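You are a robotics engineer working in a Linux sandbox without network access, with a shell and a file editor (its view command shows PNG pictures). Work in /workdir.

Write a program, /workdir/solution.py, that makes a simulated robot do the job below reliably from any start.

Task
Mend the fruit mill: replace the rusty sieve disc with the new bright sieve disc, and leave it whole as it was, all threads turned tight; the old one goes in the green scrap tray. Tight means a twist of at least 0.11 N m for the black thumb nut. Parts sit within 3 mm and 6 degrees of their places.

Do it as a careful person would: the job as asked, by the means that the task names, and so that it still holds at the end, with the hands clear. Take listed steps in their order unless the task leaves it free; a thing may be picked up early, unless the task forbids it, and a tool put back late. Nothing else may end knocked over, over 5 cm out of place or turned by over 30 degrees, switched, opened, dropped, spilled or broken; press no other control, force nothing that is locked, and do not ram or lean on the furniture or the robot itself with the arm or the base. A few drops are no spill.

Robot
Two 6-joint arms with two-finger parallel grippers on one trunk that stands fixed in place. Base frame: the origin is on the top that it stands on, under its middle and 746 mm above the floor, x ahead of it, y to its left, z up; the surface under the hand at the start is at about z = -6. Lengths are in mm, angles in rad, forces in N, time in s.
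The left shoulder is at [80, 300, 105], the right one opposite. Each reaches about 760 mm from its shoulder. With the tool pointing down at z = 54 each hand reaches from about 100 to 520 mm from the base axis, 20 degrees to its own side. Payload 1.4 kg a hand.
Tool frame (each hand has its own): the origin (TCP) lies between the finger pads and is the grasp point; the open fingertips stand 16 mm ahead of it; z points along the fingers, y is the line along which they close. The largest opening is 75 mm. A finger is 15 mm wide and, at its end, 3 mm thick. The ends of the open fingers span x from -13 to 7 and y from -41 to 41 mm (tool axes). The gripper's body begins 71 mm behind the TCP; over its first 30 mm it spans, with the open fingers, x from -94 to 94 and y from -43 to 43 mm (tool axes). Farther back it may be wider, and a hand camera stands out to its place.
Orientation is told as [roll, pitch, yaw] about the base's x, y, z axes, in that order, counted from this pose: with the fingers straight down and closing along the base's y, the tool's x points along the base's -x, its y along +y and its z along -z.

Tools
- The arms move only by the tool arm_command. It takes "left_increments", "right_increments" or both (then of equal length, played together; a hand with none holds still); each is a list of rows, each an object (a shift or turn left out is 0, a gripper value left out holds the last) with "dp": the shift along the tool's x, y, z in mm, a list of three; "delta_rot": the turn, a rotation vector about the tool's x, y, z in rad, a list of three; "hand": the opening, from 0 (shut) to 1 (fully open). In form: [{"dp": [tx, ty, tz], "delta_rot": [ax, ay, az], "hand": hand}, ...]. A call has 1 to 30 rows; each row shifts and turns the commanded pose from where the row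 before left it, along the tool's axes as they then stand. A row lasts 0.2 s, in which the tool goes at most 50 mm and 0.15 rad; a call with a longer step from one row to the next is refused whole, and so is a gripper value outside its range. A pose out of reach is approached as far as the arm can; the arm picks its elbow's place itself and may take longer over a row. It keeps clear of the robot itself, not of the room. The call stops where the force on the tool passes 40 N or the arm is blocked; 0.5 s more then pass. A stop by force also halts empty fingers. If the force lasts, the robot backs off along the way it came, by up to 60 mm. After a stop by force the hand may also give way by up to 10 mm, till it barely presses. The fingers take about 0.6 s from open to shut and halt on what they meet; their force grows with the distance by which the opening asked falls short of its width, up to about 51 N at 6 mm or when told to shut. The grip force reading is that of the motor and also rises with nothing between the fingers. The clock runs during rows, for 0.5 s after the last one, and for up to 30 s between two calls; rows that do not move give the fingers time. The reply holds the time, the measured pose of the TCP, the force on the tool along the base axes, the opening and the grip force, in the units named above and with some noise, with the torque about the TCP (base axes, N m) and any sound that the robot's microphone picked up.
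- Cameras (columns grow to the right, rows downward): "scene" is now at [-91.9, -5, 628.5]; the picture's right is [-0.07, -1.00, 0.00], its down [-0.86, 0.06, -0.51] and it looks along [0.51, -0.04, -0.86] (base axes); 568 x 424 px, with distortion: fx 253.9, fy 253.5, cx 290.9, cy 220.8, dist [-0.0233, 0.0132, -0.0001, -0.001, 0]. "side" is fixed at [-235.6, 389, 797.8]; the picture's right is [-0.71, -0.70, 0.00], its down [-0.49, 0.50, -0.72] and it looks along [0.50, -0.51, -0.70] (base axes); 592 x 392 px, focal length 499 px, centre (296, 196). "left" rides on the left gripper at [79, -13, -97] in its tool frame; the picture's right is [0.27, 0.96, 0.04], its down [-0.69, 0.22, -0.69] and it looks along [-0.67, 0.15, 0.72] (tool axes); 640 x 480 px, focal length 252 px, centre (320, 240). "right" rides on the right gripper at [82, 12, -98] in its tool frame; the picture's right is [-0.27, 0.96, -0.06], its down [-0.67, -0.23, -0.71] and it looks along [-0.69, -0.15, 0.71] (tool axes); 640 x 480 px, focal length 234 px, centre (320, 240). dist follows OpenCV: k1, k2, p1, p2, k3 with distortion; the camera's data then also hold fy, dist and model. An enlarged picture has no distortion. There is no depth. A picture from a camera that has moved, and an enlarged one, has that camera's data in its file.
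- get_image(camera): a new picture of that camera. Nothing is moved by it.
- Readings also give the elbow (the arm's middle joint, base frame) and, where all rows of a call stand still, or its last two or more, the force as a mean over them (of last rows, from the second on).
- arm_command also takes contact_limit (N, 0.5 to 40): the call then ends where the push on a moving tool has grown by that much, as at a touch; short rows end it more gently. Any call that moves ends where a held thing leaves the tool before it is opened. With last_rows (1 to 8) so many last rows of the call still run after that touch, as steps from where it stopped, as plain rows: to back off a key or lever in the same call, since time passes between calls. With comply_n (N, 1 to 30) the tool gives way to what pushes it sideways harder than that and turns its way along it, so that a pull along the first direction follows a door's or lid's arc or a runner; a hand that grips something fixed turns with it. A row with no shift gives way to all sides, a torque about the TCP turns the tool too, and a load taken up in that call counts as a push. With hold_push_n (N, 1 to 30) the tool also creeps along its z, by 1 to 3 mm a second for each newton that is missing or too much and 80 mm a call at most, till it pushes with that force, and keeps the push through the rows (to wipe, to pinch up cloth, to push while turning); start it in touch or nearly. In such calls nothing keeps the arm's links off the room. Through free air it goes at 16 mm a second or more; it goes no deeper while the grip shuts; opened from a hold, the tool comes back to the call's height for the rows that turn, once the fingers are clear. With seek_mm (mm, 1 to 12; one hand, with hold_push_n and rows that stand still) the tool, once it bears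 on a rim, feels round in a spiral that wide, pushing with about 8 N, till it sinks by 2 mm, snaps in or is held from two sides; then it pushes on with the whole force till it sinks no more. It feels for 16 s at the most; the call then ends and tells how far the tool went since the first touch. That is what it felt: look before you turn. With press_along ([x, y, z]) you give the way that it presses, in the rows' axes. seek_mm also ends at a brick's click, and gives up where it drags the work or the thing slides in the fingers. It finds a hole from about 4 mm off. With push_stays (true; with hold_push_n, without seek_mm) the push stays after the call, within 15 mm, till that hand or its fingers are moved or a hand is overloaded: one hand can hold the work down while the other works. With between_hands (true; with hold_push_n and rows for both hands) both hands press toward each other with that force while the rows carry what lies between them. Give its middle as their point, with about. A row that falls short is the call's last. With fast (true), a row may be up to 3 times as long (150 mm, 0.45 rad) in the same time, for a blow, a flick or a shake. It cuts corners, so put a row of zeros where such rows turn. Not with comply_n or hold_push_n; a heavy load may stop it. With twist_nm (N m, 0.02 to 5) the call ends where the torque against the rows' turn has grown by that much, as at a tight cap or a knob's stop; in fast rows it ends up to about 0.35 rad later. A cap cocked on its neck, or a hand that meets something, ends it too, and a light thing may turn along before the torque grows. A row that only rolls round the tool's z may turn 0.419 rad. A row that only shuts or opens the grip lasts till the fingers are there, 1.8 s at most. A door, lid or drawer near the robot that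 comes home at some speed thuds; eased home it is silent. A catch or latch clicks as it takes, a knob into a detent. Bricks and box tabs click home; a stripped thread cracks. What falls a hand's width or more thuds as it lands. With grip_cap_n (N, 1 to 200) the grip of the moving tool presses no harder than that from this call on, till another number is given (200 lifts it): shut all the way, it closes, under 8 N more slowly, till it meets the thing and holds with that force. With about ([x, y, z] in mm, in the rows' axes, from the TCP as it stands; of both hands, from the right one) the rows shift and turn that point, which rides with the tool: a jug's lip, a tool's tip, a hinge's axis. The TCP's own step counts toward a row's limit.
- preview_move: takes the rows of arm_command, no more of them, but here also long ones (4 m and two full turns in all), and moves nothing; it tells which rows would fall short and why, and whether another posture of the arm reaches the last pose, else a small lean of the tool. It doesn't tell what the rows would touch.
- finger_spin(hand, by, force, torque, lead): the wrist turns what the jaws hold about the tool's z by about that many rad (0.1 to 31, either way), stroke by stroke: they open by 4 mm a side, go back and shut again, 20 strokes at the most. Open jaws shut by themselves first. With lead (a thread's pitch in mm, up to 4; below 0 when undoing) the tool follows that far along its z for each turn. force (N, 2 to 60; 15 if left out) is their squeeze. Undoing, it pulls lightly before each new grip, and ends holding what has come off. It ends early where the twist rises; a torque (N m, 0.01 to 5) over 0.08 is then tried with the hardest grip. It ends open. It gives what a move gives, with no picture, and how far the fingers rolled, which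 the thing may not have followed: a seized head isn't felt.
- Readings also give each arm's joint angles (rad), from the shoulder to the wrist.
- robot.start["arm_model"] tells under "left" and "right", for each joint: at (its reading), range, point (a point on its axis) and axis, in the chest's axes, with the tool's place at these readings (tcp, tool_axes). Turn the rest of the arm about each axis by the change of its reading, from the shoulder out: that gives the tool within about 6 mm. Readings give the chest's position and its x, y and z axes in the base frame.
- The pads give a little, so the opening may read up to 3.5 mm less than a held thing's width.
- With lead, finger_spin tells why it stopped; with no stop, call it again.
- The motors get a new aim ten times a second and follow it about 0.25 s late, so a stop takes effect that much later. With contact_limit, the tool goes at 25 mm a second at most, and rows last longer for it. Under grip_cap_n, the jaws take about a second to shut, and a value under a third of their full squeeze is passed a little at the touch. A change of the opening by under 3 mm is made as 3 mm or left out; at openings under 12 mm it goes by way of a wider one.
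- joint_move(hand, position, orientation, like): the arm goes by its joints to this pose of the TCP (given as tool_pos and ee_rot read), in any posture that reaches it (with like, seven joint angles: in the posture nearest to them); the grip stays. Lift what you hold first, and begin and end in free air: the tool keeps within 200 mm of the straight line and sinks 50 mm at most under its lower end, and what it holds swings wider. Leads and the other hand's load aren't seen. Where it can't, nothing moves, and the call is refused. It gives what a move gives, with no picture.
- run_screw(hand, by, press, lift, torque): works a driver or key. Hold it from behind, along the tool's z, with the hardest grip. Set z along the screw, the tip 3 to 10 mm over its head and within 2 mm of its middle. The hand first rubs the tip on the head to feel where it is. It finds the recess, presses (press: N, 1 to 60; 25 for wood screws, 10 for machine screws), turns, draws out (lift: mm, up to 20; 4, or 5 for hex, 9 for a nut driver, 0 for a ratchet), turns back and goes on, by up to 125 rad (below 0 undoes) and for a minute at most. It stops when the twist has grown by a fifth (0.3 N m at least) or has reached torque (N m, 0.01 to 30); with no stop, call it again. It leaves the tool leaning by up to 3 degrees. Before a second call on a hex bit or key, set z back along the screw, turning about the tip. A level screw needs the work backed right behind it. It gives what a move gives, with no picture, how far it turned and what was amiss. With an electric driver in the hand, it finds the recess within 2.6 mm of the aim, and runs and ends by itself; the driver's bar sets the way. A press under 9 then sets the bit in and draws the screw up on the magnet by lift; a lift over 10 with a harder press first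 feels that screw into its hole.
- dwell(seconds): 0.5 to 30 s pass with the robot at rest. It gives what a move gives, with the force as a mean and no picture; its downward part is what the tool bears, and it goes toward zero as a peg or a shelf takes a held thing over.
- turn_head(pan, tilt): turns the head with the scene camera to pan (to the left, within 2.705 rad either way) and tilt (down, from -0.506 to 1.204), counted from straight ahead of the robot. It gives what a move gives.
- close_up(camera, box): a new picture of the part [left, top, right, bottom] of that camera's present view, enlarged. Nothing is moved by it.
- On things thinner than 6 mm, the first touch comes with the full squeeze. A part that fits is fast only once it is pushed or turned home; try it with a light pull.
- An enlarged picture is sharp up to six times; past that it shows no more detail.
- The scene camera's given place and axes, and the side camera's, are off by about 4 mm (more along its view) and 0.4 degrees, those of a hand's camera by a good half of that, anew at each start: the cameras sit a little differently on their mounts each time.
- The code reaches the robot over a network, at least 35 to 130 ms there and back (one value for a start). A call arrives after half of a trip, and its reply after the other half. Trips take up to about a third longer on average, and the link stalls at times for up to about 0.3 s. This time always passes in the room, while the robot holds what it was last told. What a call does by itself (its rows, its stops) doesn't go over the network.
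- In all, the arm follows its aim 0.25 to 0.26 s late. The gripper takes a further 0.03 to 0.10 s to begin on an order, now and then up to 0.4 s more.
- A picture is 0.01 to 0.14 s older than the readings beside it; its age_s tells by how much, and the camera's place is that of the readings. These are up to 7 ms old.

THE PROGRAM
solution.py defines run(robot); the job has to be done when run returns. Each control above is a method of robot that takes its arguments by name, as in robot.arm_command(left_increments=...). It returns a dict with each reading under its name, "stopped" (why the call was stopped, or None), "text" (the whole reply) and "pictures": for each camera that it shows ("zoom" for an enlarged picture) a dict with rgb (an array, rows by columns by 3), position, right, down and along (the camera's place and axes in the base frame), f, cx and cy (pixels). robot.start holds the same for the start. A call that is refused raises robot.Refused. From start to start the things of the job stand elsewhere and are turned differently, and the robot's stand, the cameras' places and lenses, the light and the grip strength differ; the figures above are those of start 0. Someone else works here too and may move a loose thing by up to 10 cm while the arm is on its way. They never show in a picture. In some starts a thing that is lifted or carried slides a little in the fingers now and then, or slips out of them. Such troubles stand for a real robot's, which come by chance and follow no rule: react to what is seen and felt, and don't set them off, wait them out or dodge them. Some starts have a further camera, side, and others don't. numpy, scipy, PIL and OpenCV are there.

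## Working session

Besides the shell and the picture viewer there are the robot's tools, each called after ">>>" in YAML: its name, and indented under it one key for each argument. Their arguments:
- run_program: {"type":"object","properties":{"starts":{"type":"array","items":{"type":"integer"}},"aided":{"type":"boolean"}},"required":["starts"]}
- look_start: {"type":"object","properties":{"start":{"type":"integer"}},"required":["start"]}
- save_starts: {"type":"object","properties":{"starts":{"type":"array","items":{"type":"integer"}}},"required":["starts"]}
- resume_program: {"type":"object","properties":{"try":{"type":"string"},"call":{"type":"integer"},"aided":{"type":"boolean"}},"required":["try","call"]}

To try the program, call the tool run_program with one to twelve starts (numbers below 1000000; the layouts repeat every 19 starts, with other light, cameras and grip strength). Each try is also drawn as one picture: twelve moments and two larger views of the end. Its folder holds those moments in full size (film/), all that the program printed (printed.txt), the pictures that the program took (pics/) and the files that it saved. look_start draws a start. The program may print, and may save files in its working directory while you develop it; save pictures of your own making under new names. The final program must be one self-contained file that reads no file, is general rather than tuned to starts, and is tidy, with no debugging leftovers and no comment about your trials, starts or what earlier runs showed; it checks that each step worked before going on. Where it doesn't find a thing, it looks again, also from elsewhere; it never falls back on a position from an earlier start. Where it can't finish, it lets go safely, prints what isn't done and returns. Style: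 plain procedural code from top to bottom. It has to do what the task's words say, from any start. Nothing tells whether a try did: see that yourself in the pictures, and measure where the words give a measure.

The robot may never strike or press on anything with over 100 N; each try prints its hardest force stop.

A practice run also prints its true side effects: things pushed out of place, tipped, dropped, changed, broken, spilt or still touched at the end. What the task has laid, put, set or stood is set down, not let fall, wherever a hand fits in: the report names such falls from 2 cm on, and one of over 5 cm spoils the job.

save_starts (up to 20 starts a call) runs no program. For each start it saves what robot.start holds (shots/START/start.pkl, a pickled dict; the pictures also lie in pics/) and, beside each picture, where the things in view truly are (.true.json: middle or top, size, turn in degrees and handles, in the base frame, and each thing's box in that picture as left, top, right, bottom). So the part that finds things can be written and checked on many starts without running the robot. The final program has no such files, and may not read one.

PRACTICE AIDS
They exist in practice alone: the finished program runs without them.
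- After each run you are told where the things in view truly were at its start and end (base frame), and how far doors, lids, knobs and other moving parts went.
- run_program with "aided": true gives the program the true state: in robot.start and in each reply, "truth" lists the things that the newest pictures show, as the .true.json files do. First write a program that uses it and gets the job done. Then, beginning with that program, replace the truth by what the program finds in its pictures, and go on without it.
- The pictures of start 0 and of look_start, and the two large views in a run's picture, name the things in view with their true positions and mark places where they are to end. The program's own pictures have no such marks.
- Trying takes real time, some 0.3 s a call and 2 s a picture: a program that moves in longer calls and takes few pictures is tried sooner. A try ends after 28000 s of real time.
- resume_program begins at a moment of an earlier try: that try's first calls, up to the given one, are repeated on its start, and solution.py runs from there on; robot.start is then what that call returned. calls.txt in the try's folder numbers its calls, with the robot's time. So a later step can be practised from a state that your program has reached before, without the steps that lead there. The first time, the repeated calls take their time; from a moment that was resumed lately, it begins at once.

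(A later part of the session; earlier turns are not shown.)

```bash
cd /workdir && cat dev/c1.py
```

```text
from contextlib import suppress

import cv2
import numpy as np
from scipy.ndimage import gaussian_filter1d
from scipy.optimize import least_squares
from scipy.spatial.transform import Rotation

UP = np.array([0.0, 0.0, 1.0])
TOOL_DOWN = np.diag([-1.0, 1.0, -1.0])
JOINTS = [0, 1, 3, 4, 5, 6]
OPENING = 75.0
PINCH = np.array([0.0, 0.0, 11.6])
TABLE_DEPTH = 6.0
CLEAR = 190.0
WIDE_BERTH, NARROW_BERTH = 17.0, 2.0
LEAST_ELBOW_BEND = 0.5
STIFFNESS = np.array([80.0, 80.0, 80.0, 10.0, 10.0, 10.0])
FRICTION_LAG = np.array([7.0, 17.0, 15.0, 13.0, 10.0, 12.0]) * 1e-3
SHAKE = FRICTION_LAG * [1, 1, -1, 1, 1, 1]
SAG = np.array([0.0, -4.0, -3.0, 0.0, 0.0, 0.0]) * 1e-3

RIM_HEIGHT, RIM_INNER, RIM_OUTER = 103.0, 90.8, 93.9


class Trouble(Exception):
    """A step did not work."""


# ---------------------------------------------------------------- geometry

def turn(vector):
    """Rotation matrix of a rotation vector."""
    return cv2.Rodrigues(np.asarray(vector, float))[0]


def turn_vector(matrix):
    return Rotation.from_matrix(matrix).as_rotvec()


def squared(matrix):
    """The rotation nearest to a matrix of rounded figures."""
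    u, _, v = np.linalg.svd(matrix)
    return u @ v


def wrap(angle):
    return (angle + np.pi) % (2 * np.pi) - np.pi


def heading(vector):
    return np.arctan2(vector[1], vector[0])


def level(angle):
    return np.array([np.cos(angle), np.sin(angle), 0.0])


def apart(a, b):
    """Horizontal distance."""
    return np.hypot(a[0] - b[0], a[1] - b[1])


def aimed(yaw, lean):
    """Tool axes with the jaws level, the camera facing yaw and the fingers leaning that way."""
    return turn(UP * yaw) @ turn([0, -lean, 0]) @ TOOL_DOWN


def aim_of(axes):
    """The yaw and lean of tool axes."""
    yaw = wrap(heading(axes[:, 1]) - np.pi / 2)
    return yaw, np.arcsin(axes[:, 2] @ level(yaw))


# ---------------------------------------------------------------- arm model

def make_arm(robot, name, mill):
    start = robot.start
    model = start["arm_model"][name]
    chest = np.array(start["chest position"])
    axes = np.array(model["axis"])[JOINTS]
    arm = dict(robot=robot, name=name, mill=mill, holds=None, berth=WIDE_BERTH,
               at=np.array(model["at"])[JOINTS], limits=np.array(model["range"])[JOINTS],
               points=np.array(model["point"])[JOINTS] + chest, axes=axes / np.linalg.norm(axes, axis=1)[:, None],
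               tcp=np.array(model["tcp"]) + chest, tool=squared(np.array(model["tool_axes"]).T),
               offsets=np.zeros(6), shift=np.zeros(3), origin=UP * TABLE_DEPTH, bias=SAG, command=None)
    arm["base"] = arm["points"][0] * [1, 1, 0]
    arm["q"] = arm["at"].copy()
    picture = start["pictures"][name]
    arm["eye"] = arm["tool"].T @ (picture["position"] - arm["tcp"])
    arm["eye_axes"] = arm["tool"].T @ camera_axes(picture)
    view = make_view(picture)
    arm["lens"] = {key: view[key] for key in ("f", "centre", "size")}
    note_readings(arm, start)
    return arm


def chain(arm, q):
    """Nominal TCP, tool axes and Jacobian at the joint angles q."""
    axes, origin = np.eye(3), np.zeros(3)
    pivots, spins = [], []
    for point, axis, angle in zip(arm["points"], arm["axes"], q - arm["at"]):
        pivots.append(axes @ point + origin)
        spins.append(axes @ axis)
        axes = axes @ turn(axis * angle)
        origin = pivots[-1] - axes @ point
    tcp = axes @ arm["tcp"] + origin
    spins = np.array(spins)
    return tcp, axes @ arm["tool"], np.vstack([np.cross(spins, tcp - np.array(pivots)).T, spins.T])


def chain_angles(arm, position, axes, q):
    """Joint angles near q that give the nominal pose, or None."""
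    weights = np.array([1, 1, 1, 200, 200, 200.0])
    for _ in range(40):
        tcp, tool, jacobian = chain(arm, q)
        error = np.r_[position - tcp, turn_vector(axes @ tool.T)] * weights
        if np.abs(error).max() < 0.01:
            return q
        jacobian = jacobian * weights[:, None]
        step = np.linalg.solve(jacobian.T @ jacobian + 25 * np.eye(6), jacobian.T @ error)
        q = q + step * min(1.0, 0.4 / np.abs(step).max())
    return None


def tool_pose(arm, q=None):
    """Where the fingers truly are at these joint readings."""
    tcp, axes, _ = chain(arm, (arm["q"] if q is None else q) + arm["offsets"])
    return arm["origin"] + tcp + axes @ PINCH, axes


def angles_for(arm, position, axes, near=None, margin=0.03):
    """Joint readings that truly put the fingers at this pose, or None if it is out of reach."""
    if near is None:
        near = arm["at"].copy()
        near[0] += arm["axes"][0][2] * heading(position - arm["base"])
    q = chain_angles(arm, position - arm["origin"] - axes @ PINCH, axes, near + arm["offsets"])
    if q is None:
        return None
    q = q - arm["offsets"]
    inside = np.all(q > arm["limits"][:, 0] + margin) and np.all(q < arm["limits"][:, 1] - margin)
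    return q if inside else None


def note_readings(arm, reply):
    name = arm["name"]
    axes = Rotation.from_euler("xyz", reply[name + "_ee_rot"]).as_matrix() @ TOOL_DOWN
    coarse = np.array(reply[name + "_joint angles"])[JOINTS]
    fine = chain_angles(arm, np.array(reply[name + "_tool_pos"]), axes, coarse)
    arm["q"] = coarse if fine is None else fine
    arm["width"] = reply[name + "_gripper_width"]
    arm["reply"] = reply


# ---------------------------------------------------------------- pictures

def camera_axes(picture):
    return squared(np.array([picture["right"], picture["down"], picture["along"]]).T)


def make_view(picture, arm=None):
    """A picture with its pinhole camera; a hand camera is placed by the arm's calibration."""
    view = dict(rgb=picture["rgb"], f=picture["f"], centre=np.array([picture["cx"], picture["cy"]]),
                size=np.array(picture["rgb"].shape[1::-1], float),
                position=picture["position"] + UP * TABLE_DEPTH, axes=camera_axes(picture),
                hidden=np.zeros(picture["rgb"].shape[:2], np.uint8))
    if "dist" in picture:
        lens = np.array([[picture["f"], 0, picture["cx"] - 0.5], [0, picture["fy"], picture["cy"] - 0.5], [0, 0, 1]])
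        pinhole = lens.copy()
        pinhole[1, 1] = picture["f"]
        view["rgb"] = cv2.undistort(picture["rgb"], lens, np.array(picture["dist"]), None, pinhole)
    view["image"] = cv2.GaussianBlur(view["rgb"].astype(np.float32), (0, 0), 0.8)
    if arm is not None:
        axes = view["axes"] @ arm["eye_axes"].T
        q = chain_angles(arm, picture["position"] - axes @ arm["eye"], axes, arm["q"])
        view["q"] = arm["q"] if q is None else q
        view["position"], view["axes"] = eye_pose(arm, view["q"])
    return view


def eye_pose(arm, q):
    tcp, axes, _ = chain(arm, q + arm["offsets"])
    return arm["origin"] + tcp + axes @ (arm["eye"] + arm["shift"]), axes @ arm["eye_axes"]


def project(view, points):
    local = (points - view["position"]) @ view["axes"]
    return view["centre"] + view["f"] * local[..., :2] / np.maximum(local[..., 2:], 1.0)


def sight_line(view, pixels):
    flat = (np.asarray(pixels, float) - view["centre"]) / view["f"]
    lines = np.concatenate([flat, np.ones(flat.shape[:-1] + (1,))], -1) @ view["axes"].T
    return lines / np.linalg.norm(lines, axis=-1, keepdims=True)


def sample(image, pixels):
    maps = (pixels - 0.5).astype(np.float32)
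    return cv2.remap(image, maps, None, cv2.INTER_LINEAR, borderMode=cv2.BORDER_REPLICATE)


def hide(view, points):
    """Leave out of account the part of a picture that the hull of these points covers."""
    hull = cv2.convexHull(np.clip(project(view, points), -5000, 5000).astype(np.int32))
    cv2.fillConvexPoly(view["hidden"], hull, 1)
    cv2.polylines(view["hidden"], [hull], True, 1, 5)


def in_picture(view, pixels):
    inside = np.all((pixels > 3) & (pixels < view["size"] - 3), -1)
    cells = (pixels * inside[..., None]).astype(int)
    return inside & (view["hidden"][cells[..., 1], cells[..., 0]] == 0)


# An outline is an array of rows [point, tangent, polarity]. Polarity is +1 where the picture gets
# brighter to the right of the tangent (outward, for a ring seen from above), -1 darker, 0 unknown.

def ring(radius, height, polarity=0, count=120):
    angles = np.arange(count) * 2 * np.pi / count
    cos, sin, one = np.cos(angles), np.sin(angles), np.ones(count)
    return np.c_[radius * cos, radius * sin, height * one, -sin, cos, 0 * one, polarity * one]


def polyline(corners, polarity=0, spacing=2.0):
    rows = []
    for a, b in zip(np.array(corners[:-1], float), np.array(corners[1:], float)):
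        length = np.linalg.norm(b - a)
        count = max(2, int(round(length / spacing)))
        rows += [np.r_[a + (b - a) * (k + 0.5) / count, (b - a) / length, polarity] for k in range(count)]
    return np.array(rows)


def flanks(eye, radius, low, high, polarity=0, x=0.0):
    """The two side lines of an upright cylinder as seen from the eye."""
    middle = np.array([x, 0.0, 0.0])
    toward, spread = heading(eye - middle), np.arccos(min(radius / apart(eye, middle), 1.0))
    a, b = (middle + radius * level(toward + side * spread) for side in (1, -1))
    return np.vstack([polyline([a + UP * low, a + UP * high], polarity, 1.5),
                      polyline([b + UP * high, b + UP * low], polarity, 1.5)])


def drawn(view, outline, position, axes):
    """Pixels of an outline at a pose, and its normals in the picture."""
    points = outline[:, :3] @ axes.T + position
    pixels = project(view, points)
    along = project(view, points + 0.1 * outline[:, 3:6] @ axes.T) - pixels
    along /= np.maximum(np.linalg.norm(along, axis=1, keepdims=True), 1e-9)
    return pixels, np.c_[-along[:, 1], along[:, 0]]


def find_edges(view, outline, position, axes, reach):
    """The best edge within reach pixels of each outline point: pixel, normal and whether there is one."""
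    pixels, normals = drawn(view, outline, position, axes)
    steps = np.arange(-reach - 1, reach + 1.01, 0.5)
    across = pixels[:, None] + normals[:, None] * steps[None, :, None]
    along = np.c_[normals[:, 1], -normals[:, 0]][:, None]
    profile = sum(sample(view["image"], across + k * along) for k in (-2, -1, 0, 1, 2)) / 5
    slope = profile[:, 2:] - profile[:, :-2]
    polarity = outline[:, 6:]
    strength = np.where(polarity == 0, np.linalg.norm(slope, axis=2), np.maximum(polarity * slope.sum(2) / 1.7, 0))
    steps = steps[1:-1]
    best = np.argmax((strength * np.exp(-0.5 * (steps / reach) ** 2))[:, 1:-1], 1) + 1
    before, peak, after = (strength[np.arange(len(best)), best + k] for k in (-1, 0, 1))
    offset = steps[best] + 0.25 * np.clip((before - after) / np.minimum(before - 2 * peak + after, -1e-6), -1, 1)
    found = in_picture(view, pixels) & (peak > 2.5) & (peak >= before) & (peak >= after)
    return pixels + normals * offset[:, None], normals, found


def fit_outline(view, outline, position, axes, reaches, slack):
    """Move an outline onto the edges in a view. slack is how far each of the pose's six figures
    (mm and rad, in the thing's own axes) may be off. Gives the pose and the number of matched points."""
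    slack = np.array(slack, float)
    change = np.zeros(6)

    def posed(x):
        return position + axes @ (x[:3] * slack[:3]), axes @ turn(x[3:] * slack[3:])

    def misses(x):
        at, turned = posed(x)
        return ((project(view, outline[:, :3] @ turned.T + at) - edges) * normals).sum(1)[found]

    for reach in reaches:
        edges, normals, found = find_edges(view, outline, *posed(change), reach)
        for _ in range(6):
            miss = misses(change)
            slopes = np.array([misses(change + 1e-3 * unit) - miss for unit in np.eye(6)]).T * 1e3
            weights = 1 / ((reach / 5) ** 2 + miss ** 2)
            normal = slopes.T @ (slopes * weights[:, None]) + 4 * np.eye(6)
            change = change - np.linalg.solve(normal, slopes.T @ (weights * miss) + 4 * change)
    return (*posed(change), np.sum(np.abs(misses(change)) < 0.4 * reaches[-1]))
```

```bash
cd /workdir && cat dev/c2.py
```

```text
# ---------------------------------------------------------------- motion

def jump(arm, q):
    """A move by the joints, after which it is known exactly where the command stands."""
    position, axes, _ = chain(arm, q)
    angles = Rotation.from_matrix(axes @ TOOL_DOWN).as_euler("xyz")
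    note_readings(arm, arm["robot"].joint_move(hand=arm["name"], position=position.tolist(), orientation=angles.tolist(),
                                               like=np.insert(q, 2, 0.0).tolist()))
    arm["command"] = q.copy()


def pin_command(arm):
    """Do away with the drift that many increments leave in the command; a refusal leaves it as it is."""
    with suppress(arm["robot"].Refused):
        jump(arm, arm["command"])


def play(arm, commands, width=None, **options):
    """Run the arm through commanded joint angles; width is the opening asked from the first row on."""
    rows, last = [], arm["command"]
    position, axes, _ = chain(arm, last)
    for command in commands:
        command = np.clip(command, arm["limits"][:, 0] + 0.002, arm["limits"][:, 1] - 0.002)
        goal, goal_axes, _ = chain(arm, command)
        parts = int(max(np.linalg.norm(goal - position) / 40, np.linalg.norm(turn_vector(axes.T @ goal_axes)) / 0.145)) + 1
        for k in range(1, parts + 1):
            to, to_axes, _ = chain(arm, last + (command - last) * k / parts)
            rows.append({"dp": (axes.T @ (to - position)).tolist(), "delta_rot": turn_vector(axes.T @ to_axes).tolist()})
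            position, axes = to, to_axes
        last = command
    if width is not None:
        rows[0]["hand"] = float(np.clip(width / OPENING, 0, 1))
    for first in range(0, len(rows), 30):
        reply = arm["robot"].arm_command(**{arm["name"] + "_increments": rows[first:first + 30]}, **options)
        note_readings(arm, reply)
        if reply["stopped"] or "out of reach" in reply["text"]:
            say('STOP', reply["stopped"], [l for l in reply["text"].split('\n') if ':' not in l[:24] or 'reach' in l], state(arm))
            arm["command"] = arm["q"].copy()
            pin_command(arm)
            raise Trouble(f"the {arm['name']} arm was stopped: {reply['stopped'] or 'out of reach'}")
    arm["command"] = last


def joint_path(arm, poses):
    """Joint angles for a series of poses. At the end of the reach the fingers lean outward as little as will do."""
    path = [arm["q"]]
    for position, axes in poses:
        outward = level(facing(arm, position) - np.pi / 2)
        for tilt in np.arange(0, 0.12 if arm["holds"] else 0.6, 0.01):
            q = angles_for(arm, position, turn(outward * tilt) @ axes, path[-1], margin=-0.03)
            if q is not None and q[2] > LEAST_ELBOW_BEND:
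                break
        else:
            raise Trouble(f"the {arm['name']} hand cannot reach {np.round(position)}")
        path.append(q)
    return path[1:]


def spring_wind(arm, q, force):
    """How far the command must lead the joints for the fingers to exert this force."""
    return chain(arm, q)[2][:3].T @ np.asarray(force, float) / 1000 / STIFFNESS


def follow(arm, poses, force=(0, 0, 0), shake=0.0, **options):
    """Pass through true poses, one a row, leading each joint by its friction or shaking it loose."""
    path = joint_path(arm, poses)
    commands = []
    for k, (before, q) in enumerate(zip([arm["q"]] + path, path)):
        if shake:
            lead = shake * SHAKE * (-1) ** k
        else:
            lead = 0.85 * FRICTION_LAG * np.clip((q - before) / 0.001, -1, 1)
        commands.append(q + arm["bias"] + lead + spring_wind(arm, q, force))
    play(arm, commands + [commands[-1] - lead * (2 if shake else 0), commands[-1] - lead], **options)


def glide(arm, position, axes, step=10.0, **options):
    """Go in a straight line, step mm a row at most, slowing down at the end."""
    here, here_axes = tool_pose(arm)
    swing = turn_vector(axes @ here_axes.T)
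    count = int(max(np.linalg.norm(position - here) / step, np.linalg.norm(swing) / 0.1)) + 1
    parts = np.r_[np.arange(1, count), count - np.array([0.5, 0.15, 0] if step > 5 else [0])] / count
    follow(arm, [(here + (position - here) * s, turn(swing * s) @ here_axes) for s in parts], **options)


def pivot(arm, middle, angle, climb=0.0, step=0.125, **options):
    """Turn the hand about the upright through middle, step rad a row."""
    here, axes = tool_pose(arm)
    count = int(abs(angle) / step) + 1
    swings = [(s, turn(UP * angle * s)) for s in np.arange(1, count + 1) / count]
    follow(arm, [(middle + swing @ (here - middle) + UP * climb * s, swing @ axes) for s, swing in swings], **options)


def settle(arm, position, axes, tolerance=1.0, tries=3):
    """Come to rest at a pose in free air by shaking the joints ever more gently, and learn how far they sag.
    The shoulder sticks too hard for that, so the elbow and the wrist make up for where it has stopped."""
    q = joint_path(arm, [(position, axes)])[0]
    tip = arm["holds"]["held"][0] if arm["holds"] else np.zeros(3)
    jacobian = chain(arm, q + arm["offsets"])[2]
    shifts = jacobian[:3] + np.cross(jacobian[3:].T, axes @ (PINCH + tip)).T
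    idle = np.r_[0, 1, np.linalg.lstsq(shifts[:, 2:4], -shifts[:, 1], rcond=None)[0], 0, 0]
    for _ in range(tries):
        rest = q + idle * np.clip(arm["q"][1] - q[1], -0.014, 0.014) + arm["bias"]
        play(arm, [rest + SHAKE * size * (-1) ** k for k, size in enumerate(np.linspace(2.2, 0.8, 12))] + [rest])
        short = q - arm["q"] + idle * (arm["q"][1] - q[1])
        arm["bias"] = np.clip(arm["bias"] + short * np.clip(np.abs(short) / 0.012, 0.4, 0.8), SAG - 0.012, SAG + 0.012)
        here, here_axes = tool_pose(arm)
        miss = here + here_axes @ tip - position - axes @ tip
        if np.hypot(miss[0], miss[1]) < tolerance and abs(miss[2]) < 1 + tolerance:
            break
    say('   settled', _, miss, np.round(arm['bias'] * 1000), round((arm["q"][1] - q[1]) * 1000))


def grip(arm, width, cap=200):
    """Set the opening, or shut with at most cap newtons."""
    play(arm, [arm["command"]], width=width, grip_cap_n=cap)


def relax(arm):
    """Take back whatever push the arm exerts."""
    play(arm, [arm["q"] + arm["bias"]])


def travel(arm, position, axes, **options):
    """Swing by the joints to a pose; both ends must be clear above the work."""
    q = angles_for(arm, position, axes, margin=0.0)
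    if q is None:
        raise Trouble(f"the {arm['name']} hand cannot reach {np.round(position)}")
    start = arm["command"]
    count = int(np.abs(q - start).max() / 0.09) + 2
    eased = 0.5 - 0.5 * np.cos(np.pi * np.arange(1, count + 1) / count)
    arm["bias"] = SAG
    play(arm, [start + (q + SAG - start) * s for s in eased], **options)


# ---------------------------------------------------------------- choosing postures

def facing(arm, position):
    return heading(position - arm["base"])


def gap_to_mill(mill, points):
    """Horizontal distance from the bowl and its handle."""
    away = (points - mill["position"])[..., :2]
    way = level(mill["handle"])[:2]
    beside = away - np.clip(away @ way, 0, 170)[..., None] * way
    return np.minimum(np.linalg.norm(away, axis=-1) - 105, np.linalg.norm(beside, axis=-1) - 15)


def hand_fits(arm, position, axes):
    """Whether the hand can take this pose without meeting the robot or the mill."""
    mill = arm["mill"]
    eye = position + axes @ (arm["eye"] - PINCH)
    if eye[2] < 210 and (apart(eye, arm["base"]) < 140 or apart(position, arm["base"]) < 155):
        return False
    beside_mill = position[2] < 150 and apart(position, mill["position"]) > 60
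    for part, radius in ((eye, 10), (position + axes @ [-15, 0, -85], 43), (position + axes @ [-60, 0, -85], 43)):
        gap = min(np.hypot(part[0], part[1]) - 35, gap_to_mill(mill, part) if beside_mill else np.inf)
        if gap < radius + arm["berth"]:
            return False
    return angles_for(arm, position, axes, margin=0.06) is not None


def find_stance(arm, positions, leans, yaw=None):
    """The yaw nearest to the given one and the least lean with which the hand fits at all these places, or None."""
    ahead = facing(arm, positions[0])
    wished = 0.0 if yaw is None else wrap(yaw - ahead)
    choices = [(wished + swing, lean) for swing in 0.2 * np.arange(-16, 17) if abs(wished + swing) < 2.0
               for lean in np.arange(leans[0], leans[-1] + 0.001, 0.04)]
    for swing, lean in sorted(choices, key=lambda choice: abs(choice[0] - wished) + 2 * choice[1]):
        if all(hand_fits(arm, position, aimed(ahead + swing, lean)) for position in positions):
            return ahead + swing, lean
    return None


def stance(arm, positions, leans, yaw=None):
    found = find_stance(arm, positions, leans, yaw)
    if found is None:
        raise Trouble(f"the {arm['name']} hand cannot reach {np.round(positions[0])}")
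    return found


def clear_height(arm):
    """How high the fingers must be to pass over the mill with what they hold."""
    thing = arm["holds"]
    return CLEAR + (max(0, thing["held"][0][2] + thing["below"] - 32) if thing else 0)


def pose_above(arm, position, yaw=None, lean=0.15):
    top = position * [1, 1, 0] + UP * clear_height(arm)
    return top, aimed(*stance(arm, [top], (lean, max(lean, 1.0)), yaw))


def rise(arm):
    """Go straight up, clear of everything."""
    position, axes = tool_pose(arm)
    if position[2] < clear_height(arm) - 12:
        glide(arm, *pose_above(arm, position, *aim_of(axes)), step=18)


def go_above(arm, position, yaw=None, lean=0.15, **options):
    rise(arm)
    travel(arm, *pose_above(arm, position, yaw, lean), **options)
    pin_command(arm)


def overlook(arm, place, **options):
    """Stand so that the hand's camera sees the table around a place."""
    distance = np.clip(apart(place, arm["base"]) - (130 if arm["holds"] else 80), 140, 400)
    go_above(arm, arm["base"] + level(facing(arm, place)) * distance, **options)


def resting_pose(arm):
    bearing = 0.9 * np.sign(arm["base"][1])
    return arm["base"] + level(bearing) * 220 + UP * 210, aimed(bearing, 0.3)


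def park(arm):
    rise(arm)
    travel(arm, *resting_pose(arm))
```

```bash
cd /workdir && cat dev/c3.py
```

```text
# ---------------------------------------------------------------- recognising the parts

POST_TOP = 126.0
HOLE_RINGS = np.array([18.0, 26.0, 34.0, 42.0, 50.0])
NUT_RADIUS, NUT_HEIGHT, NUT_COLLAR = 14.15, 14.0, 4.0
PADDLE = np.array([[-14.2, -12.6, -1.4], [-50.2, -20.2, -9.0], [-52.2, 20.3, 9.3], [-12.9, 12.3, 9.3]])
KNOB = np.array([66.3, 0.0, 70.0])
BENCH = np.array([300.0, 0.0, 0.0])
LEVEL = np.eye(3)


def flattened(view, position, axes, span, step):
    """The picture laid on a plane: a grid of points, their log colours, and which of them are in view."""
    line = np.arange(-span, span + step / 2, step)
    points = position + line[None, :, None] * axes[:, 0] + line[:, None, None] * axes[:, 1]
    pixels = project(view, points)
    ahead = (points - view["position"]) @ view["axes"][:, 2] > 20
    return points, np.log(sample(view["image"], pixels) + 10), in_picture(view, pixels) & ahead


def radii(span, step):
    line = np.arange(-span, span + step / 2, step)
    return np.hypot(line[None, :], line[:, None])


def filtered(image, pattern):
    return cv2.filter2D(image.astype(np.float32), -1, pattern.astype(np.float32), borderType=cv2.BORDER_CONSTANT)


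def best_point(points, scores):
    return points.reshape(-1, 3)[scores.argmax()]


def spot_mill(view, near, span):
    """Roughly where a picture shows the bowl's rim: how well, and the mill's foot point."""
    points, colours, visible = flattened(view, near + UP * RIM_HEIGHT, LEVEL, span + 100, 2.0)
    slopes = np.array(np.gradient(cv2.GaussianBlur(colours.mean(2), (0, 0), 1.2)))
    slopes *= visible / (np.hypot(*slopes) + 0.02)
    radius = radii(100, 2.0)
    band = np.abs(radius - RIM_INNER + 2) < 3
    scores = sum(filtered(slope, band * way / band.sum()) for slope, way in zip(slopes, np.gradient(radius, 2.0)))
    return scores.max(), best_point(points, scores) - UP * RIM_HEIGHT


def likely_poses(view, outline, position, span):
    """Poses at which a level outline lies on strong edges, from a search over its bearing and distance."""
    shade = cv2.GaussianBlur(np.log(view["image"].mean(2) + 15), (0, 0), 2.5)
    slopes = np.dstack([cv2.Sobel(shade, cv2.CV_32F, 1, 0), cv2.Sobel(shade, cv2.CV_32F, 0, 1)]) * 12
    angles = np.arange(-span, span + 1e-6, 4.0 / view["f"])
    grid = np.stack(np.meshgrid(angles, angles, [0]), -1).reshape(-1, 3)
    swings = Rotation.from_rotvec(grid @ view["axes"].T).as_matrix()
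    found = []
    for farther in np.linspace(-0.65 * span, 0.65 * span, 7):
        at = (position - view["position"]) * (1 + farther)
        normals = drawn(view, outline, at + view["position"], LEVEL)[1]
        points = np.einsum("kij,nj->kni", swings, outline[:, :3] + at) + view["position"]
        scores = np.clip((sample(slopes, project(view, points)) * normals).sum(2), -1, 3).mean(1)
        best = scores.argmax()
        found.append((scores[best], swings[best] @ at + view["position"], swings[best]))
    return [entry[1:] for entry in sorted(found, key=lambda entry: -entry[0])[:4]]


def fit_rim(view, middle, span, tilt):
    """The middle and axes of the bowl's rim, or None. span and tilt are how far the camera's aim may be off."""
    inner, outer = ring(RIM_INNER, 0, 1), ring(RIM_OUTER, 0)
    slack = [20, 20, 20, tilt, tilt, 0]
    fits = []
    for position, axes in [(middle, LEVEL)] + likely_poses(view, inner, middle, span):
        position, axes, _ = fit_outline(view, inner, position, axes if tilt > span / 2 else LEVEL, (12, 8, 6, 4), slack)
        fits.append(fit_outline(view, np.vstack([inner, outer]), position, axes, (3, 2), slack))
    position, axes, count = max(fits, key=lambda fit: fit[2])
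    visible = in_picture(view, drawn(view, inner, position, axes)[0]).sum()
    view['n'] = count, visible
    return (position, axes) if count >= max(40, visible) else None


def colours_at(view, points):
    """The log colours of those of the points that are in view, and which these are."""
    pixels = project(view, points)
    return np.log(sample(view["image"], pixels[None])[0] + 10), in_picture(view, pixels)


def red_bearing(views, middle, radius):
    """In which direction from a point something red stands at this distance."""
    circle = ring(radius, 0, count=360)[:, :3]
    votes = 0
    for view in views:
        colours, visible = colours_at(view, circle + middle)
        votes += np.clip(colours @ [1, -2, 1] - 0.2, 0, 0.2) * visible
    if votes.max() < 0.03:
        raise Trouble("the mill's red grips are not to be seen")
    return heading(circle[gaussian_filter1d(votes, 8, mode="wrap").argmax()])


def dark_spots(view, position, axes, span, step, rusty):
    """The grid on a plane, where it shows holes in rusty or in bright metal, and the exact pixels of these."""
    points, colours, visible = flattened(view, position, axes, span, step)
    shade = cv2.GaussianBlur(colours[..., 0], (0, 0), 1.3 / step) * (1.3 / step) ** 2 / 4
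    xx, xy, yy = (cv2.Sobel(shade, cv2.CV_32F, 2 - k, k) for k in range(3))
    depth = (xx + yy) / 2 - np.hypot((xx - yy) / 2, xy)
    window = np.ones((2 * int(2.5 / step) + 1,) * 2, np.uint8)
    spots = (depth == cv2.dilate(depth, window)) & (depth > 0.025) & (depth > 0.2 * (xx + yy)) & visible
    spots &= (cv2.GaussianBlur(colours[..., 0] - colours[..., 1], (0, 0), 3 / step) > 0.25) == rusty
    weights = np.maximum(depth, 0).astype(float) ** 2 + 1e-9
    middles = cv2.blur(points * weights[..., None], window.shape)[spots] / cv2.blur(weights, window.shape)[spots, None]
    return points, spots, project(view, middles)


def fit_holes(view, pixels, position, axes):
    """The pose of a disc's plate that puts these pixels on its rings of holes, and how many lie there."""
    lines = sight_line(view, pixels)

    def posed(x):
        return position + x[:3], axes @ turn([x[3] / 100, x[4] / 100, 0])

    def misses(x):
        at, turned = posed(x)
        eye, rays = (view["position"] - at) @ turned, lines @ turned
        radius = np.linalg.norm(eye - rays * eye[2] / rays[:, 2:], axis=1)
        return np.r_[radius - HOLE_RINGS[np.abs(radius[:, None] - HOLE_RINGS).argmin(1)], x / 50]

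    x = np.zeros(5)
    for scale in (1.5, 0.4):
        x = least_squares(misses, x, loss="cauchy", f_scale=scale, max_nfev=20).x
    return (*posed(x), np.sum(np.abs(misses(x)[:-5]) < 0.4))


def fit_disc(view, disc, span):
    """The pose of a sieve disc's plate near where it is thought to be, or None."""
    radius = radii(54, 1.0)
    pattern = np.cos(2 * np.pi * (radius - HOLE_RINGS[0]) / 8) * (np.abs(radius - 34) < 20)
    axes = disc["axes"]
    for higher in (0, -5, 5, -10, 10):
        points, spots, pixels = dark_spots(view, disc["position"] + axes[:, 2] * higher, axes, span + 55, 1.0, disc["rusty"])
        votes = filtered(spots, pattern)
        view['n'] = votes.max(),
        if votes.max() >= 12:
            pose = fit_holes(view, pixels, best_point(points, votes), axes)[:2]
            pixels = dark_spots(view, *pose, 53, 0.5, disc["rusty"])[2]
            *pose, count = fit_holes(view, pixels, *pose)
            view['n'] = count, len(pixels), higher
            if count >= max(35, 0.65 * len(pixels)):
                return pose
    return None


def fit_best(view, outline, starts, slack, share):
    """The best fit of an outline from several starting poses, if this share of it is matched."""
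    pixel = np.linalg.norm(starts[0][0] - view["position"]) / view["f"]
    reaches = [max(2, round(size / pixel)) for size in (3.0, 2.0, 1.2, 0.6)]
    position, axes, count = max((fit_outline(view, outline, *start, reaches, slack) for start in starts), key=lambda fit: fit[2])
    visible = in_picture(view, drawn(view, outline, position, axes)[0]).sum()
    view['n'] = count, visible, len(outline); view['fit'] = outline, position, axes
    return (position, axes) if count >= share * max(visible, 0.4 * len(outline)) else None


def dark_blobs(view, position, span):
    """The three likeliest places within span of a position at which something dark of the nut's size lies."""
    points, colours, visible = flattened(view, position + UP * NUT_HEIGHT / 2, LEVEL, span + 30, 1.5)
    radius = radii(30, 1.5)
    core, halo = (radius < 12).astype(np.uint8), (np.abs(radius - 27) < 1.5).astype(np.uint8)
    shade = colours[..., 0]
    contrast = cv2.erode(np.where(visible, shade, 5.0), halo) - cv2.dilate(np.where(visible, shade, 9.0), core)
    scores = np.where(contrast > 0.15, contrast - filtered(shade, (radius < 20) / (radius < 20).sum()), -99)
    peaks = (scores > -99) & (scores == cv2.dilate(scores, (radius < 20).astype(np.uint8)))
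    return list(points[peaks][np.argsort(-scores[peaks])[:3]] - UP * NUT_HEIGHT / 2)


def fit_nut(view, nut, span):
    """The pose of the thumb nut's lower face near where it is thought to be, or None."""
    axes = nut["axes"]
    top, bottom = ring(NUT_RADIUS, NUT_HEIGHT, 1, 60), ring(NUT_RADIUS, NUT_COLLAR, 1, 60)
    for position in (dark_blobs(view, nut["position"], span) if span > 10 else []) + [nut["position"]]:
        eye = (view["position"] - position) @ axes
        near = top[:, :2] @ eye[:2] > NUT_RADIUS ** 2
        outline = np.vstack([top[~near], bottom[near], flanks(eye, NUT_RADIUS, 5, 13, 1), ring(4.25, NUT_HEIGHT, 0, 20)])
        starts = [(position + axes[:, 2] * higher, axes) for higher in (0, -3, 3, -6)]
        starts += [(position + aside, axes) for aside in ring(4.0, 0, count=8)[:, :3]]
        pose = fit_best(view, outline, starts, [3, 3, 3] + [0.03 if nut["held"] else 0.005] * 2 + [0], 0.48)
        if pose is not None:
            return pose
    return None


def fit_crank(view, crank, span):
    """The pose of the lower end of the crank's sleeve, with x toward the knob, or None."""
    position, axes = crank["position"], crank["axes"]
    eye = (view["position"] - position) @ axes
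    outline = np.vstack([polyline(PADDLE), polyline(PADDLE * [-1, -1, 1], spacing=4),
                         polyline([[20, 6, 46], [55, 6, 46]], spacing=3), polyline([[20, -6, 46], [55, -6, 46]], spacing=3),
                         flanks(eye, 10.8, 58, 76, x=KNOB[0]), flanks(eye, 10, 12, 40),
                         ring(10, 62.5, 0, 30), ring(4.5, 62.5, 1, 14)])
    starts = [(position + axes[:, 2] * higher, axes @ turn(UP * yaw))
              for higher in np.arange(3, -span - 1, -3) for yaw in (0, -0.12, 0.12, -0.24, 0.24)]
    return fit_best(view, outline, starts, [3, 3, 3, 0.05, 0.05, 0.1], 0.45)


def table_colour(view):
    """The log colour of the smooth, well lit part of the table, taken near the middle of the bench."""
    _, colours, visible = flattened(view, BENCH, LEVEL, 960, 8.0)
    distance = radii(960, 8.0)
    visible &= distance <= max(360, np.percentile(distance[visible], 15))
    shade = colours.mean(2)
    rough = cv2.morphologyEx(shade, cv2.MORPH_GRADIENT, np.ones((5, 5), np.uint8))
    even = visible & (rough <= np.percentile(rough[visible], 35))
    return np.median(colours[even & (shade >= np.percentile(shade[even], 35))], 0)


def is_green(colours, view):
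    return (colours - table_colour(view)) @ [-1, 1, 0] > 0.14


def spot_tray(view):
    """How much of the green tray a view shows, and the middle of its floor."""
    points, colours, visible = flattened(view, BENCH + UP * 14, LEVEL, 640, 4.0)
    like_table = np.abs((colours - table_colour(view)).mean(2)) < 0.35
    pattern = np.clip((110 - radii(112, 4.0)) / 35, 0, 1)
    scores = filtered(visible * np.where(is_green(colours, view), 1.0, -1.0 * like_table), pattern / pattern.sum())
    say('tray', scores.max(), best_point(points, scores))
    return scores.max(), best_point(points, scores) - UP * 10


def bare_table(view, mill):
    """A grid on the table, and how far each of its points is from the mill and from all else that the view shows."""
    points, colours, visible = flattened(view, BENCH, LEVEL, 680, 4.0)
    colours = cv2.GaussianBlur(colours - table_colour(view), (0, 0), 1.0)
    shade = colours.mean(2)
    plain = visible & (np.ptp(colours, axis=2) < 0.09) & (np.abs(shade + 0.12) < 0.33) & (np.hypot(*np.gradient(shade)) < 0.022)
    for height in (RIM_HEIGHT / 2, RIM_HEIGHT):
        plain |= gap_to_mill(mill, points + (view["position"] - points) * height / view["position"][2]) < 12
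    bare = cv2.morphologyEx(plain.astype(np.uint8), cv2.MORPH_OPEN, (radii(36, 4.0) < 37).astype(np.uint8))
    return points, np.minimum(cv2.distanceTransform(bare, cv2.DIST_L2, 5) * 4.0, gap_to_mill(mill, points))


# ---------------------------------------------------------------- looking

FINGER = np.array([[8.0, 7.1, -22], [7.95, 2.5, 3.8], [7.2, 0, 4.3], [-3.45, 0, 4.2], [-20.0, 0, -15]])
FINGER_ROOT = np.array([[8, 0, -83], [8, 22, -83], [-70, 0, -60], [-70, 45, -60], [-80, 45, -83]])
HAND_BODY = np.array([[x, y, z] for x in (-94, 8) for y in (-46, 46) for z in (-80, -130)])


def around(position, radius, heights=(0,)):
    return np.vstack([ring(radius, height, count=16)[:, :3] + position for height in heights])


def scene_view(robot):
    return make_view(robot.get_image(camera="scene")["pictures"]["scene"])


def close_view(arm, points):
    """A picture from the hand, enlarged to the given points."""
    position, axes = eye_pose(arm, arm["q"])
    size = arm["lens"]["size"]
    pixels = np.clip(project(dict(arm["lens"], position=position, axes=axes), points), 0, size)
    low, high = pixels.min(0), pixels.max(0)
    half = size / 2 * np.clip(((high - low + 16) / size).max(), 1 / 6, 1)
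    middle = np.clip((low + high) / 2, half, size - half)
    box = np.round(np.r_[middle - half, middle + half]).astype(int)
    return make_view(arm["robot"].close_up(camera=arm["name"], box=box.tolist())["pictures"]["zoom"], arm)


def look(arm, points):
    """A close view in which the hand itself is left out of account."""
    view = close_view(arm, points)
    position, axes = tool_pose(arm, view["q"])
    finger = np.vstack([FINGER, FINGER_ROOT]) + [0, arm["width"] / 2, 0]
    for part in (finger, finger * [1, -1, 1], HAND_BODY):
        hide(view, part @ axes.T + position)
    return view


def look_past(arm, points):
    """A close view in which what the hand holds is left out of account too."""
    view = look(arm, points)
    thing = arm["holds"]
    if thing:
        position, axes = pose_in_hand(arm)
        hide(view, around(np.zeros(3), thing["radius"], (-thing["below"], 10)) @ axes.T + position)
    return view


def pose_in_hand(arm, q=None):
    position, axes = tool_pose(arm, q)
    offset, turned = arm["holds"]["held"]
    return position + axes @ offset, axes @ turned


def note_hold(arm, thing, q=None):
    position, axes = tool_pose(arm, q)
    arm["holds"] = thing
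    thing["held"] = (thing["position"] - position) @ axes, axes.T @ thing["axes"]


def sight(arm, thing, span):
    """Look for a thing within span of where it is thought to be, and note its pose if it is there."""
    held = arm["holds"] is thing
    if held:
        thing["position"], thing["axes"] = pose_in_hand(arm)
    view = look(arm, around(thing["position"], thing["radius"] + span, (-10, thing["height"])))
    seen = thing["fit"](view, thing, span)
    debug_sight(arm, thing, view, seen, span)
    if seen is None:
        return False
    thing["position"], thing["axes"] = seen
    if held:
        note_hold(arm, thing, view["q"])
    return True


def sight_mill(arm):
    """Note where the mill stands, as seen from the hand above it."""
    mill = arm["mill"]
    middle = mill["position"] + UP * RIM_HEIGHT
    view = look_past(arm, around(middle, 105))
    seen = fit_rim(view, middle, 0.05, 0.004)
    say('   mill', view['n'], seen and seen[0] - middle)
    mill["lost"] = seen is None
    if mill["lost"]:
        raise Trouble("the mill is not where it was")
    mill["position"] = seen[0] - UP * RIM_HEIGHT


def lookouts(arm, first):
    """Places on the table that the arm can overlook, from the given one outward."""
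    fan = [arm["base"] + level(bearing) * distance for distance, count in ((250, 5), (420, 7))
           for bearing in np.linspace(-1.3, 1.3, count)]
    return [first * [1, 1, 0]] + sorted(fan, key=lambda place: apart(place, first))


def seek(arm, thing):
    """Look for a thing that lies on the table or on something flat; tells whether it was found."""
    last = thing["position"]
    for place in lookouts(arm, last):
        overlook(arm, place, width=OPENING)
        thing["position"], thing["axes"] = place + UP * (thing["below"] + 3), LEVEL
        if sight(arm, thing, 115) and apart(thing["position"], arm["mill"]["position"]) > RIM_OUTER:
            thing["on_post"] = False
            return True
    thing["position"] = last
    return False


def seek_tray(arm, tray):
    """Look for the scrap tray, of which a held disc hides a part; tells whether it was found."""
    for place in lookouts(arm, tray["position"]):
        overlook(arm, place)
        share, middle = spot_tray(look_past(arm, around(place, 400)))
        if share > (0.35 if arm["holds"] else 0.7):
            tray["position"] = middle
            return True
    return False


def seek_mill(arm, mill):
    """Look for the mill; tells whether it was found."""
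    for place in lookouts(arm, mill["position"]):
        overlook(arm, place)
        score, foot = spot_mill(look_past(arm, around(place, 400)), place, 160)
        say('seek mill', score, foot)
        if score > 0.5:
            mill["position"] = foot
            return True
    return False


def lies_in_tray(arm, position):
    """Whether there is green all round a disc at this position."""
    view = look(arm, around(position, 400))
    colours, visible = colours_at(view, ring(63, -2)[:, :3] + position)
    say('  green round it', is_green(colours, view)[visible].mean(), visible.mean())
    return is_green(colours, view)[visible].sum() > 0.65 * visible.sum()


# ---------------------------------------------------------------- calibration

def find_fingers(arm):
    """Measure where the hand's camera sits, from where it sees the fingertips."""
    corners = FINGER + [0, arm["width"] / 2, 0]
    outline = np.vstack([polyline(corners, 1, 1.5), polyline(corners[::-1] * [1, -1, 1], 1, 1.5)])
    position, axes = tool_pose(arm)
    view = close_view(arm, np.vstack([outline[:, :3] - 6, outline[:, :3] + 6]) @ axes.T + position)
    position, axes = tool_pose(arm, view["q"])
    seen, _, count = fit_outline(view, outline, position, axes, (30, 20, 12, 8, 5, 3), [4, 4, 4, 0.002, 0.002, 0.002])
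    say('fingers', (position - seen) @ axes, count / len(outline))
    if count < 0.6 * len(outline):
        return False
    arm["shift"] = arm["shift"] + (position - seen) @ axes
    return True


def survey_mill(arm):
    """Views of the mill from several postures, each with the rim's middle and axis in the camera's axes."""
    foot = arm["mill"]["position"]
    yaw = facing(arm, foot)
    views = []
    for back, side, height, roll in [(70, 0, 200, 0), (10, 40, 190, 0.8), (0, 0, 180, 1.3), (0, 0, 230, 0),
                                     (0, 0, 180, 0), (10, -40, 190, -0.8), (0, 0, 180, -1.3)]:
        back += max(0, apart(foot, arm["base"]) - 380) * min(1, abs(roll))
        position = foot - level(yaw) * back + level(yaw + np.pi / 2) * side + UP * height
        found = find_stance(arm, [position], (0.15, 0.8), yaw + roll * (1 if back < 60 else 0.6))
        if found is None:
            continue
        travel(arm, position, aimed(*found))
        view = look(arm, around(foot + UP * RIM_HEIGHT, 115))
        seen = fit_rim(view, foot + UP * RIM_HEIGHT, 0.15, 0.1)
        say('survey', arm['name'], np.round([found[0] - yaw, found[1]], 2), view['n'])
        if seen is not None:
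            view.update(rim=(seen[0] - view["position"]) @ view["axes"], upright=seen[1][:, 2] @ view["axes"])
            views.append(view)
    arm["mill"]["lost"] = len(views) < 3
    if arm["mill"]["lost"]:
        raise Trouble("the mill is not where it was")
    return views


def calibrate(arm, views):
    """Find the joint offsets and the place of the arm with which all views agree on the mill."""
    middle = arm["mill"]["position"] + UP * RIM_HEIGHT

    def misses(x):
        arm["offsets"], arm["origin"] = x[:6], x[6:] + UP * TABLE_DEPTH
        rows = [x[:6] / [0.01, 0.01, 0.01, 0.06, 0.04, 0.06], x[6:] / 12]
        for view in views:
            position, axes = eye_pose(arm, view["q"])
            rows += [position + axes @ view["rim"] - middle, (axes @ view["upright"])[:2] * 250]
        return np.concatenate(rows)

    x = least_squares(misses, np.zeros(9), loss="soft_l1", f_scale=2.0, x_scale="jac").x
    say('calibrated', np.degrees(x[:6]), x[6:], np.abs(misses(x)).mean().round(2), np.abs(misses(x)).max().round(2))
    if np.median(np.abs(misses(x))) > 1.5:
        misses(np.zeros(9))
        raise Trouble("the views of the mill disagree")
    for view in views:
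        view["position"], view["axes"] = eye_pose(arm, view["q"])
```

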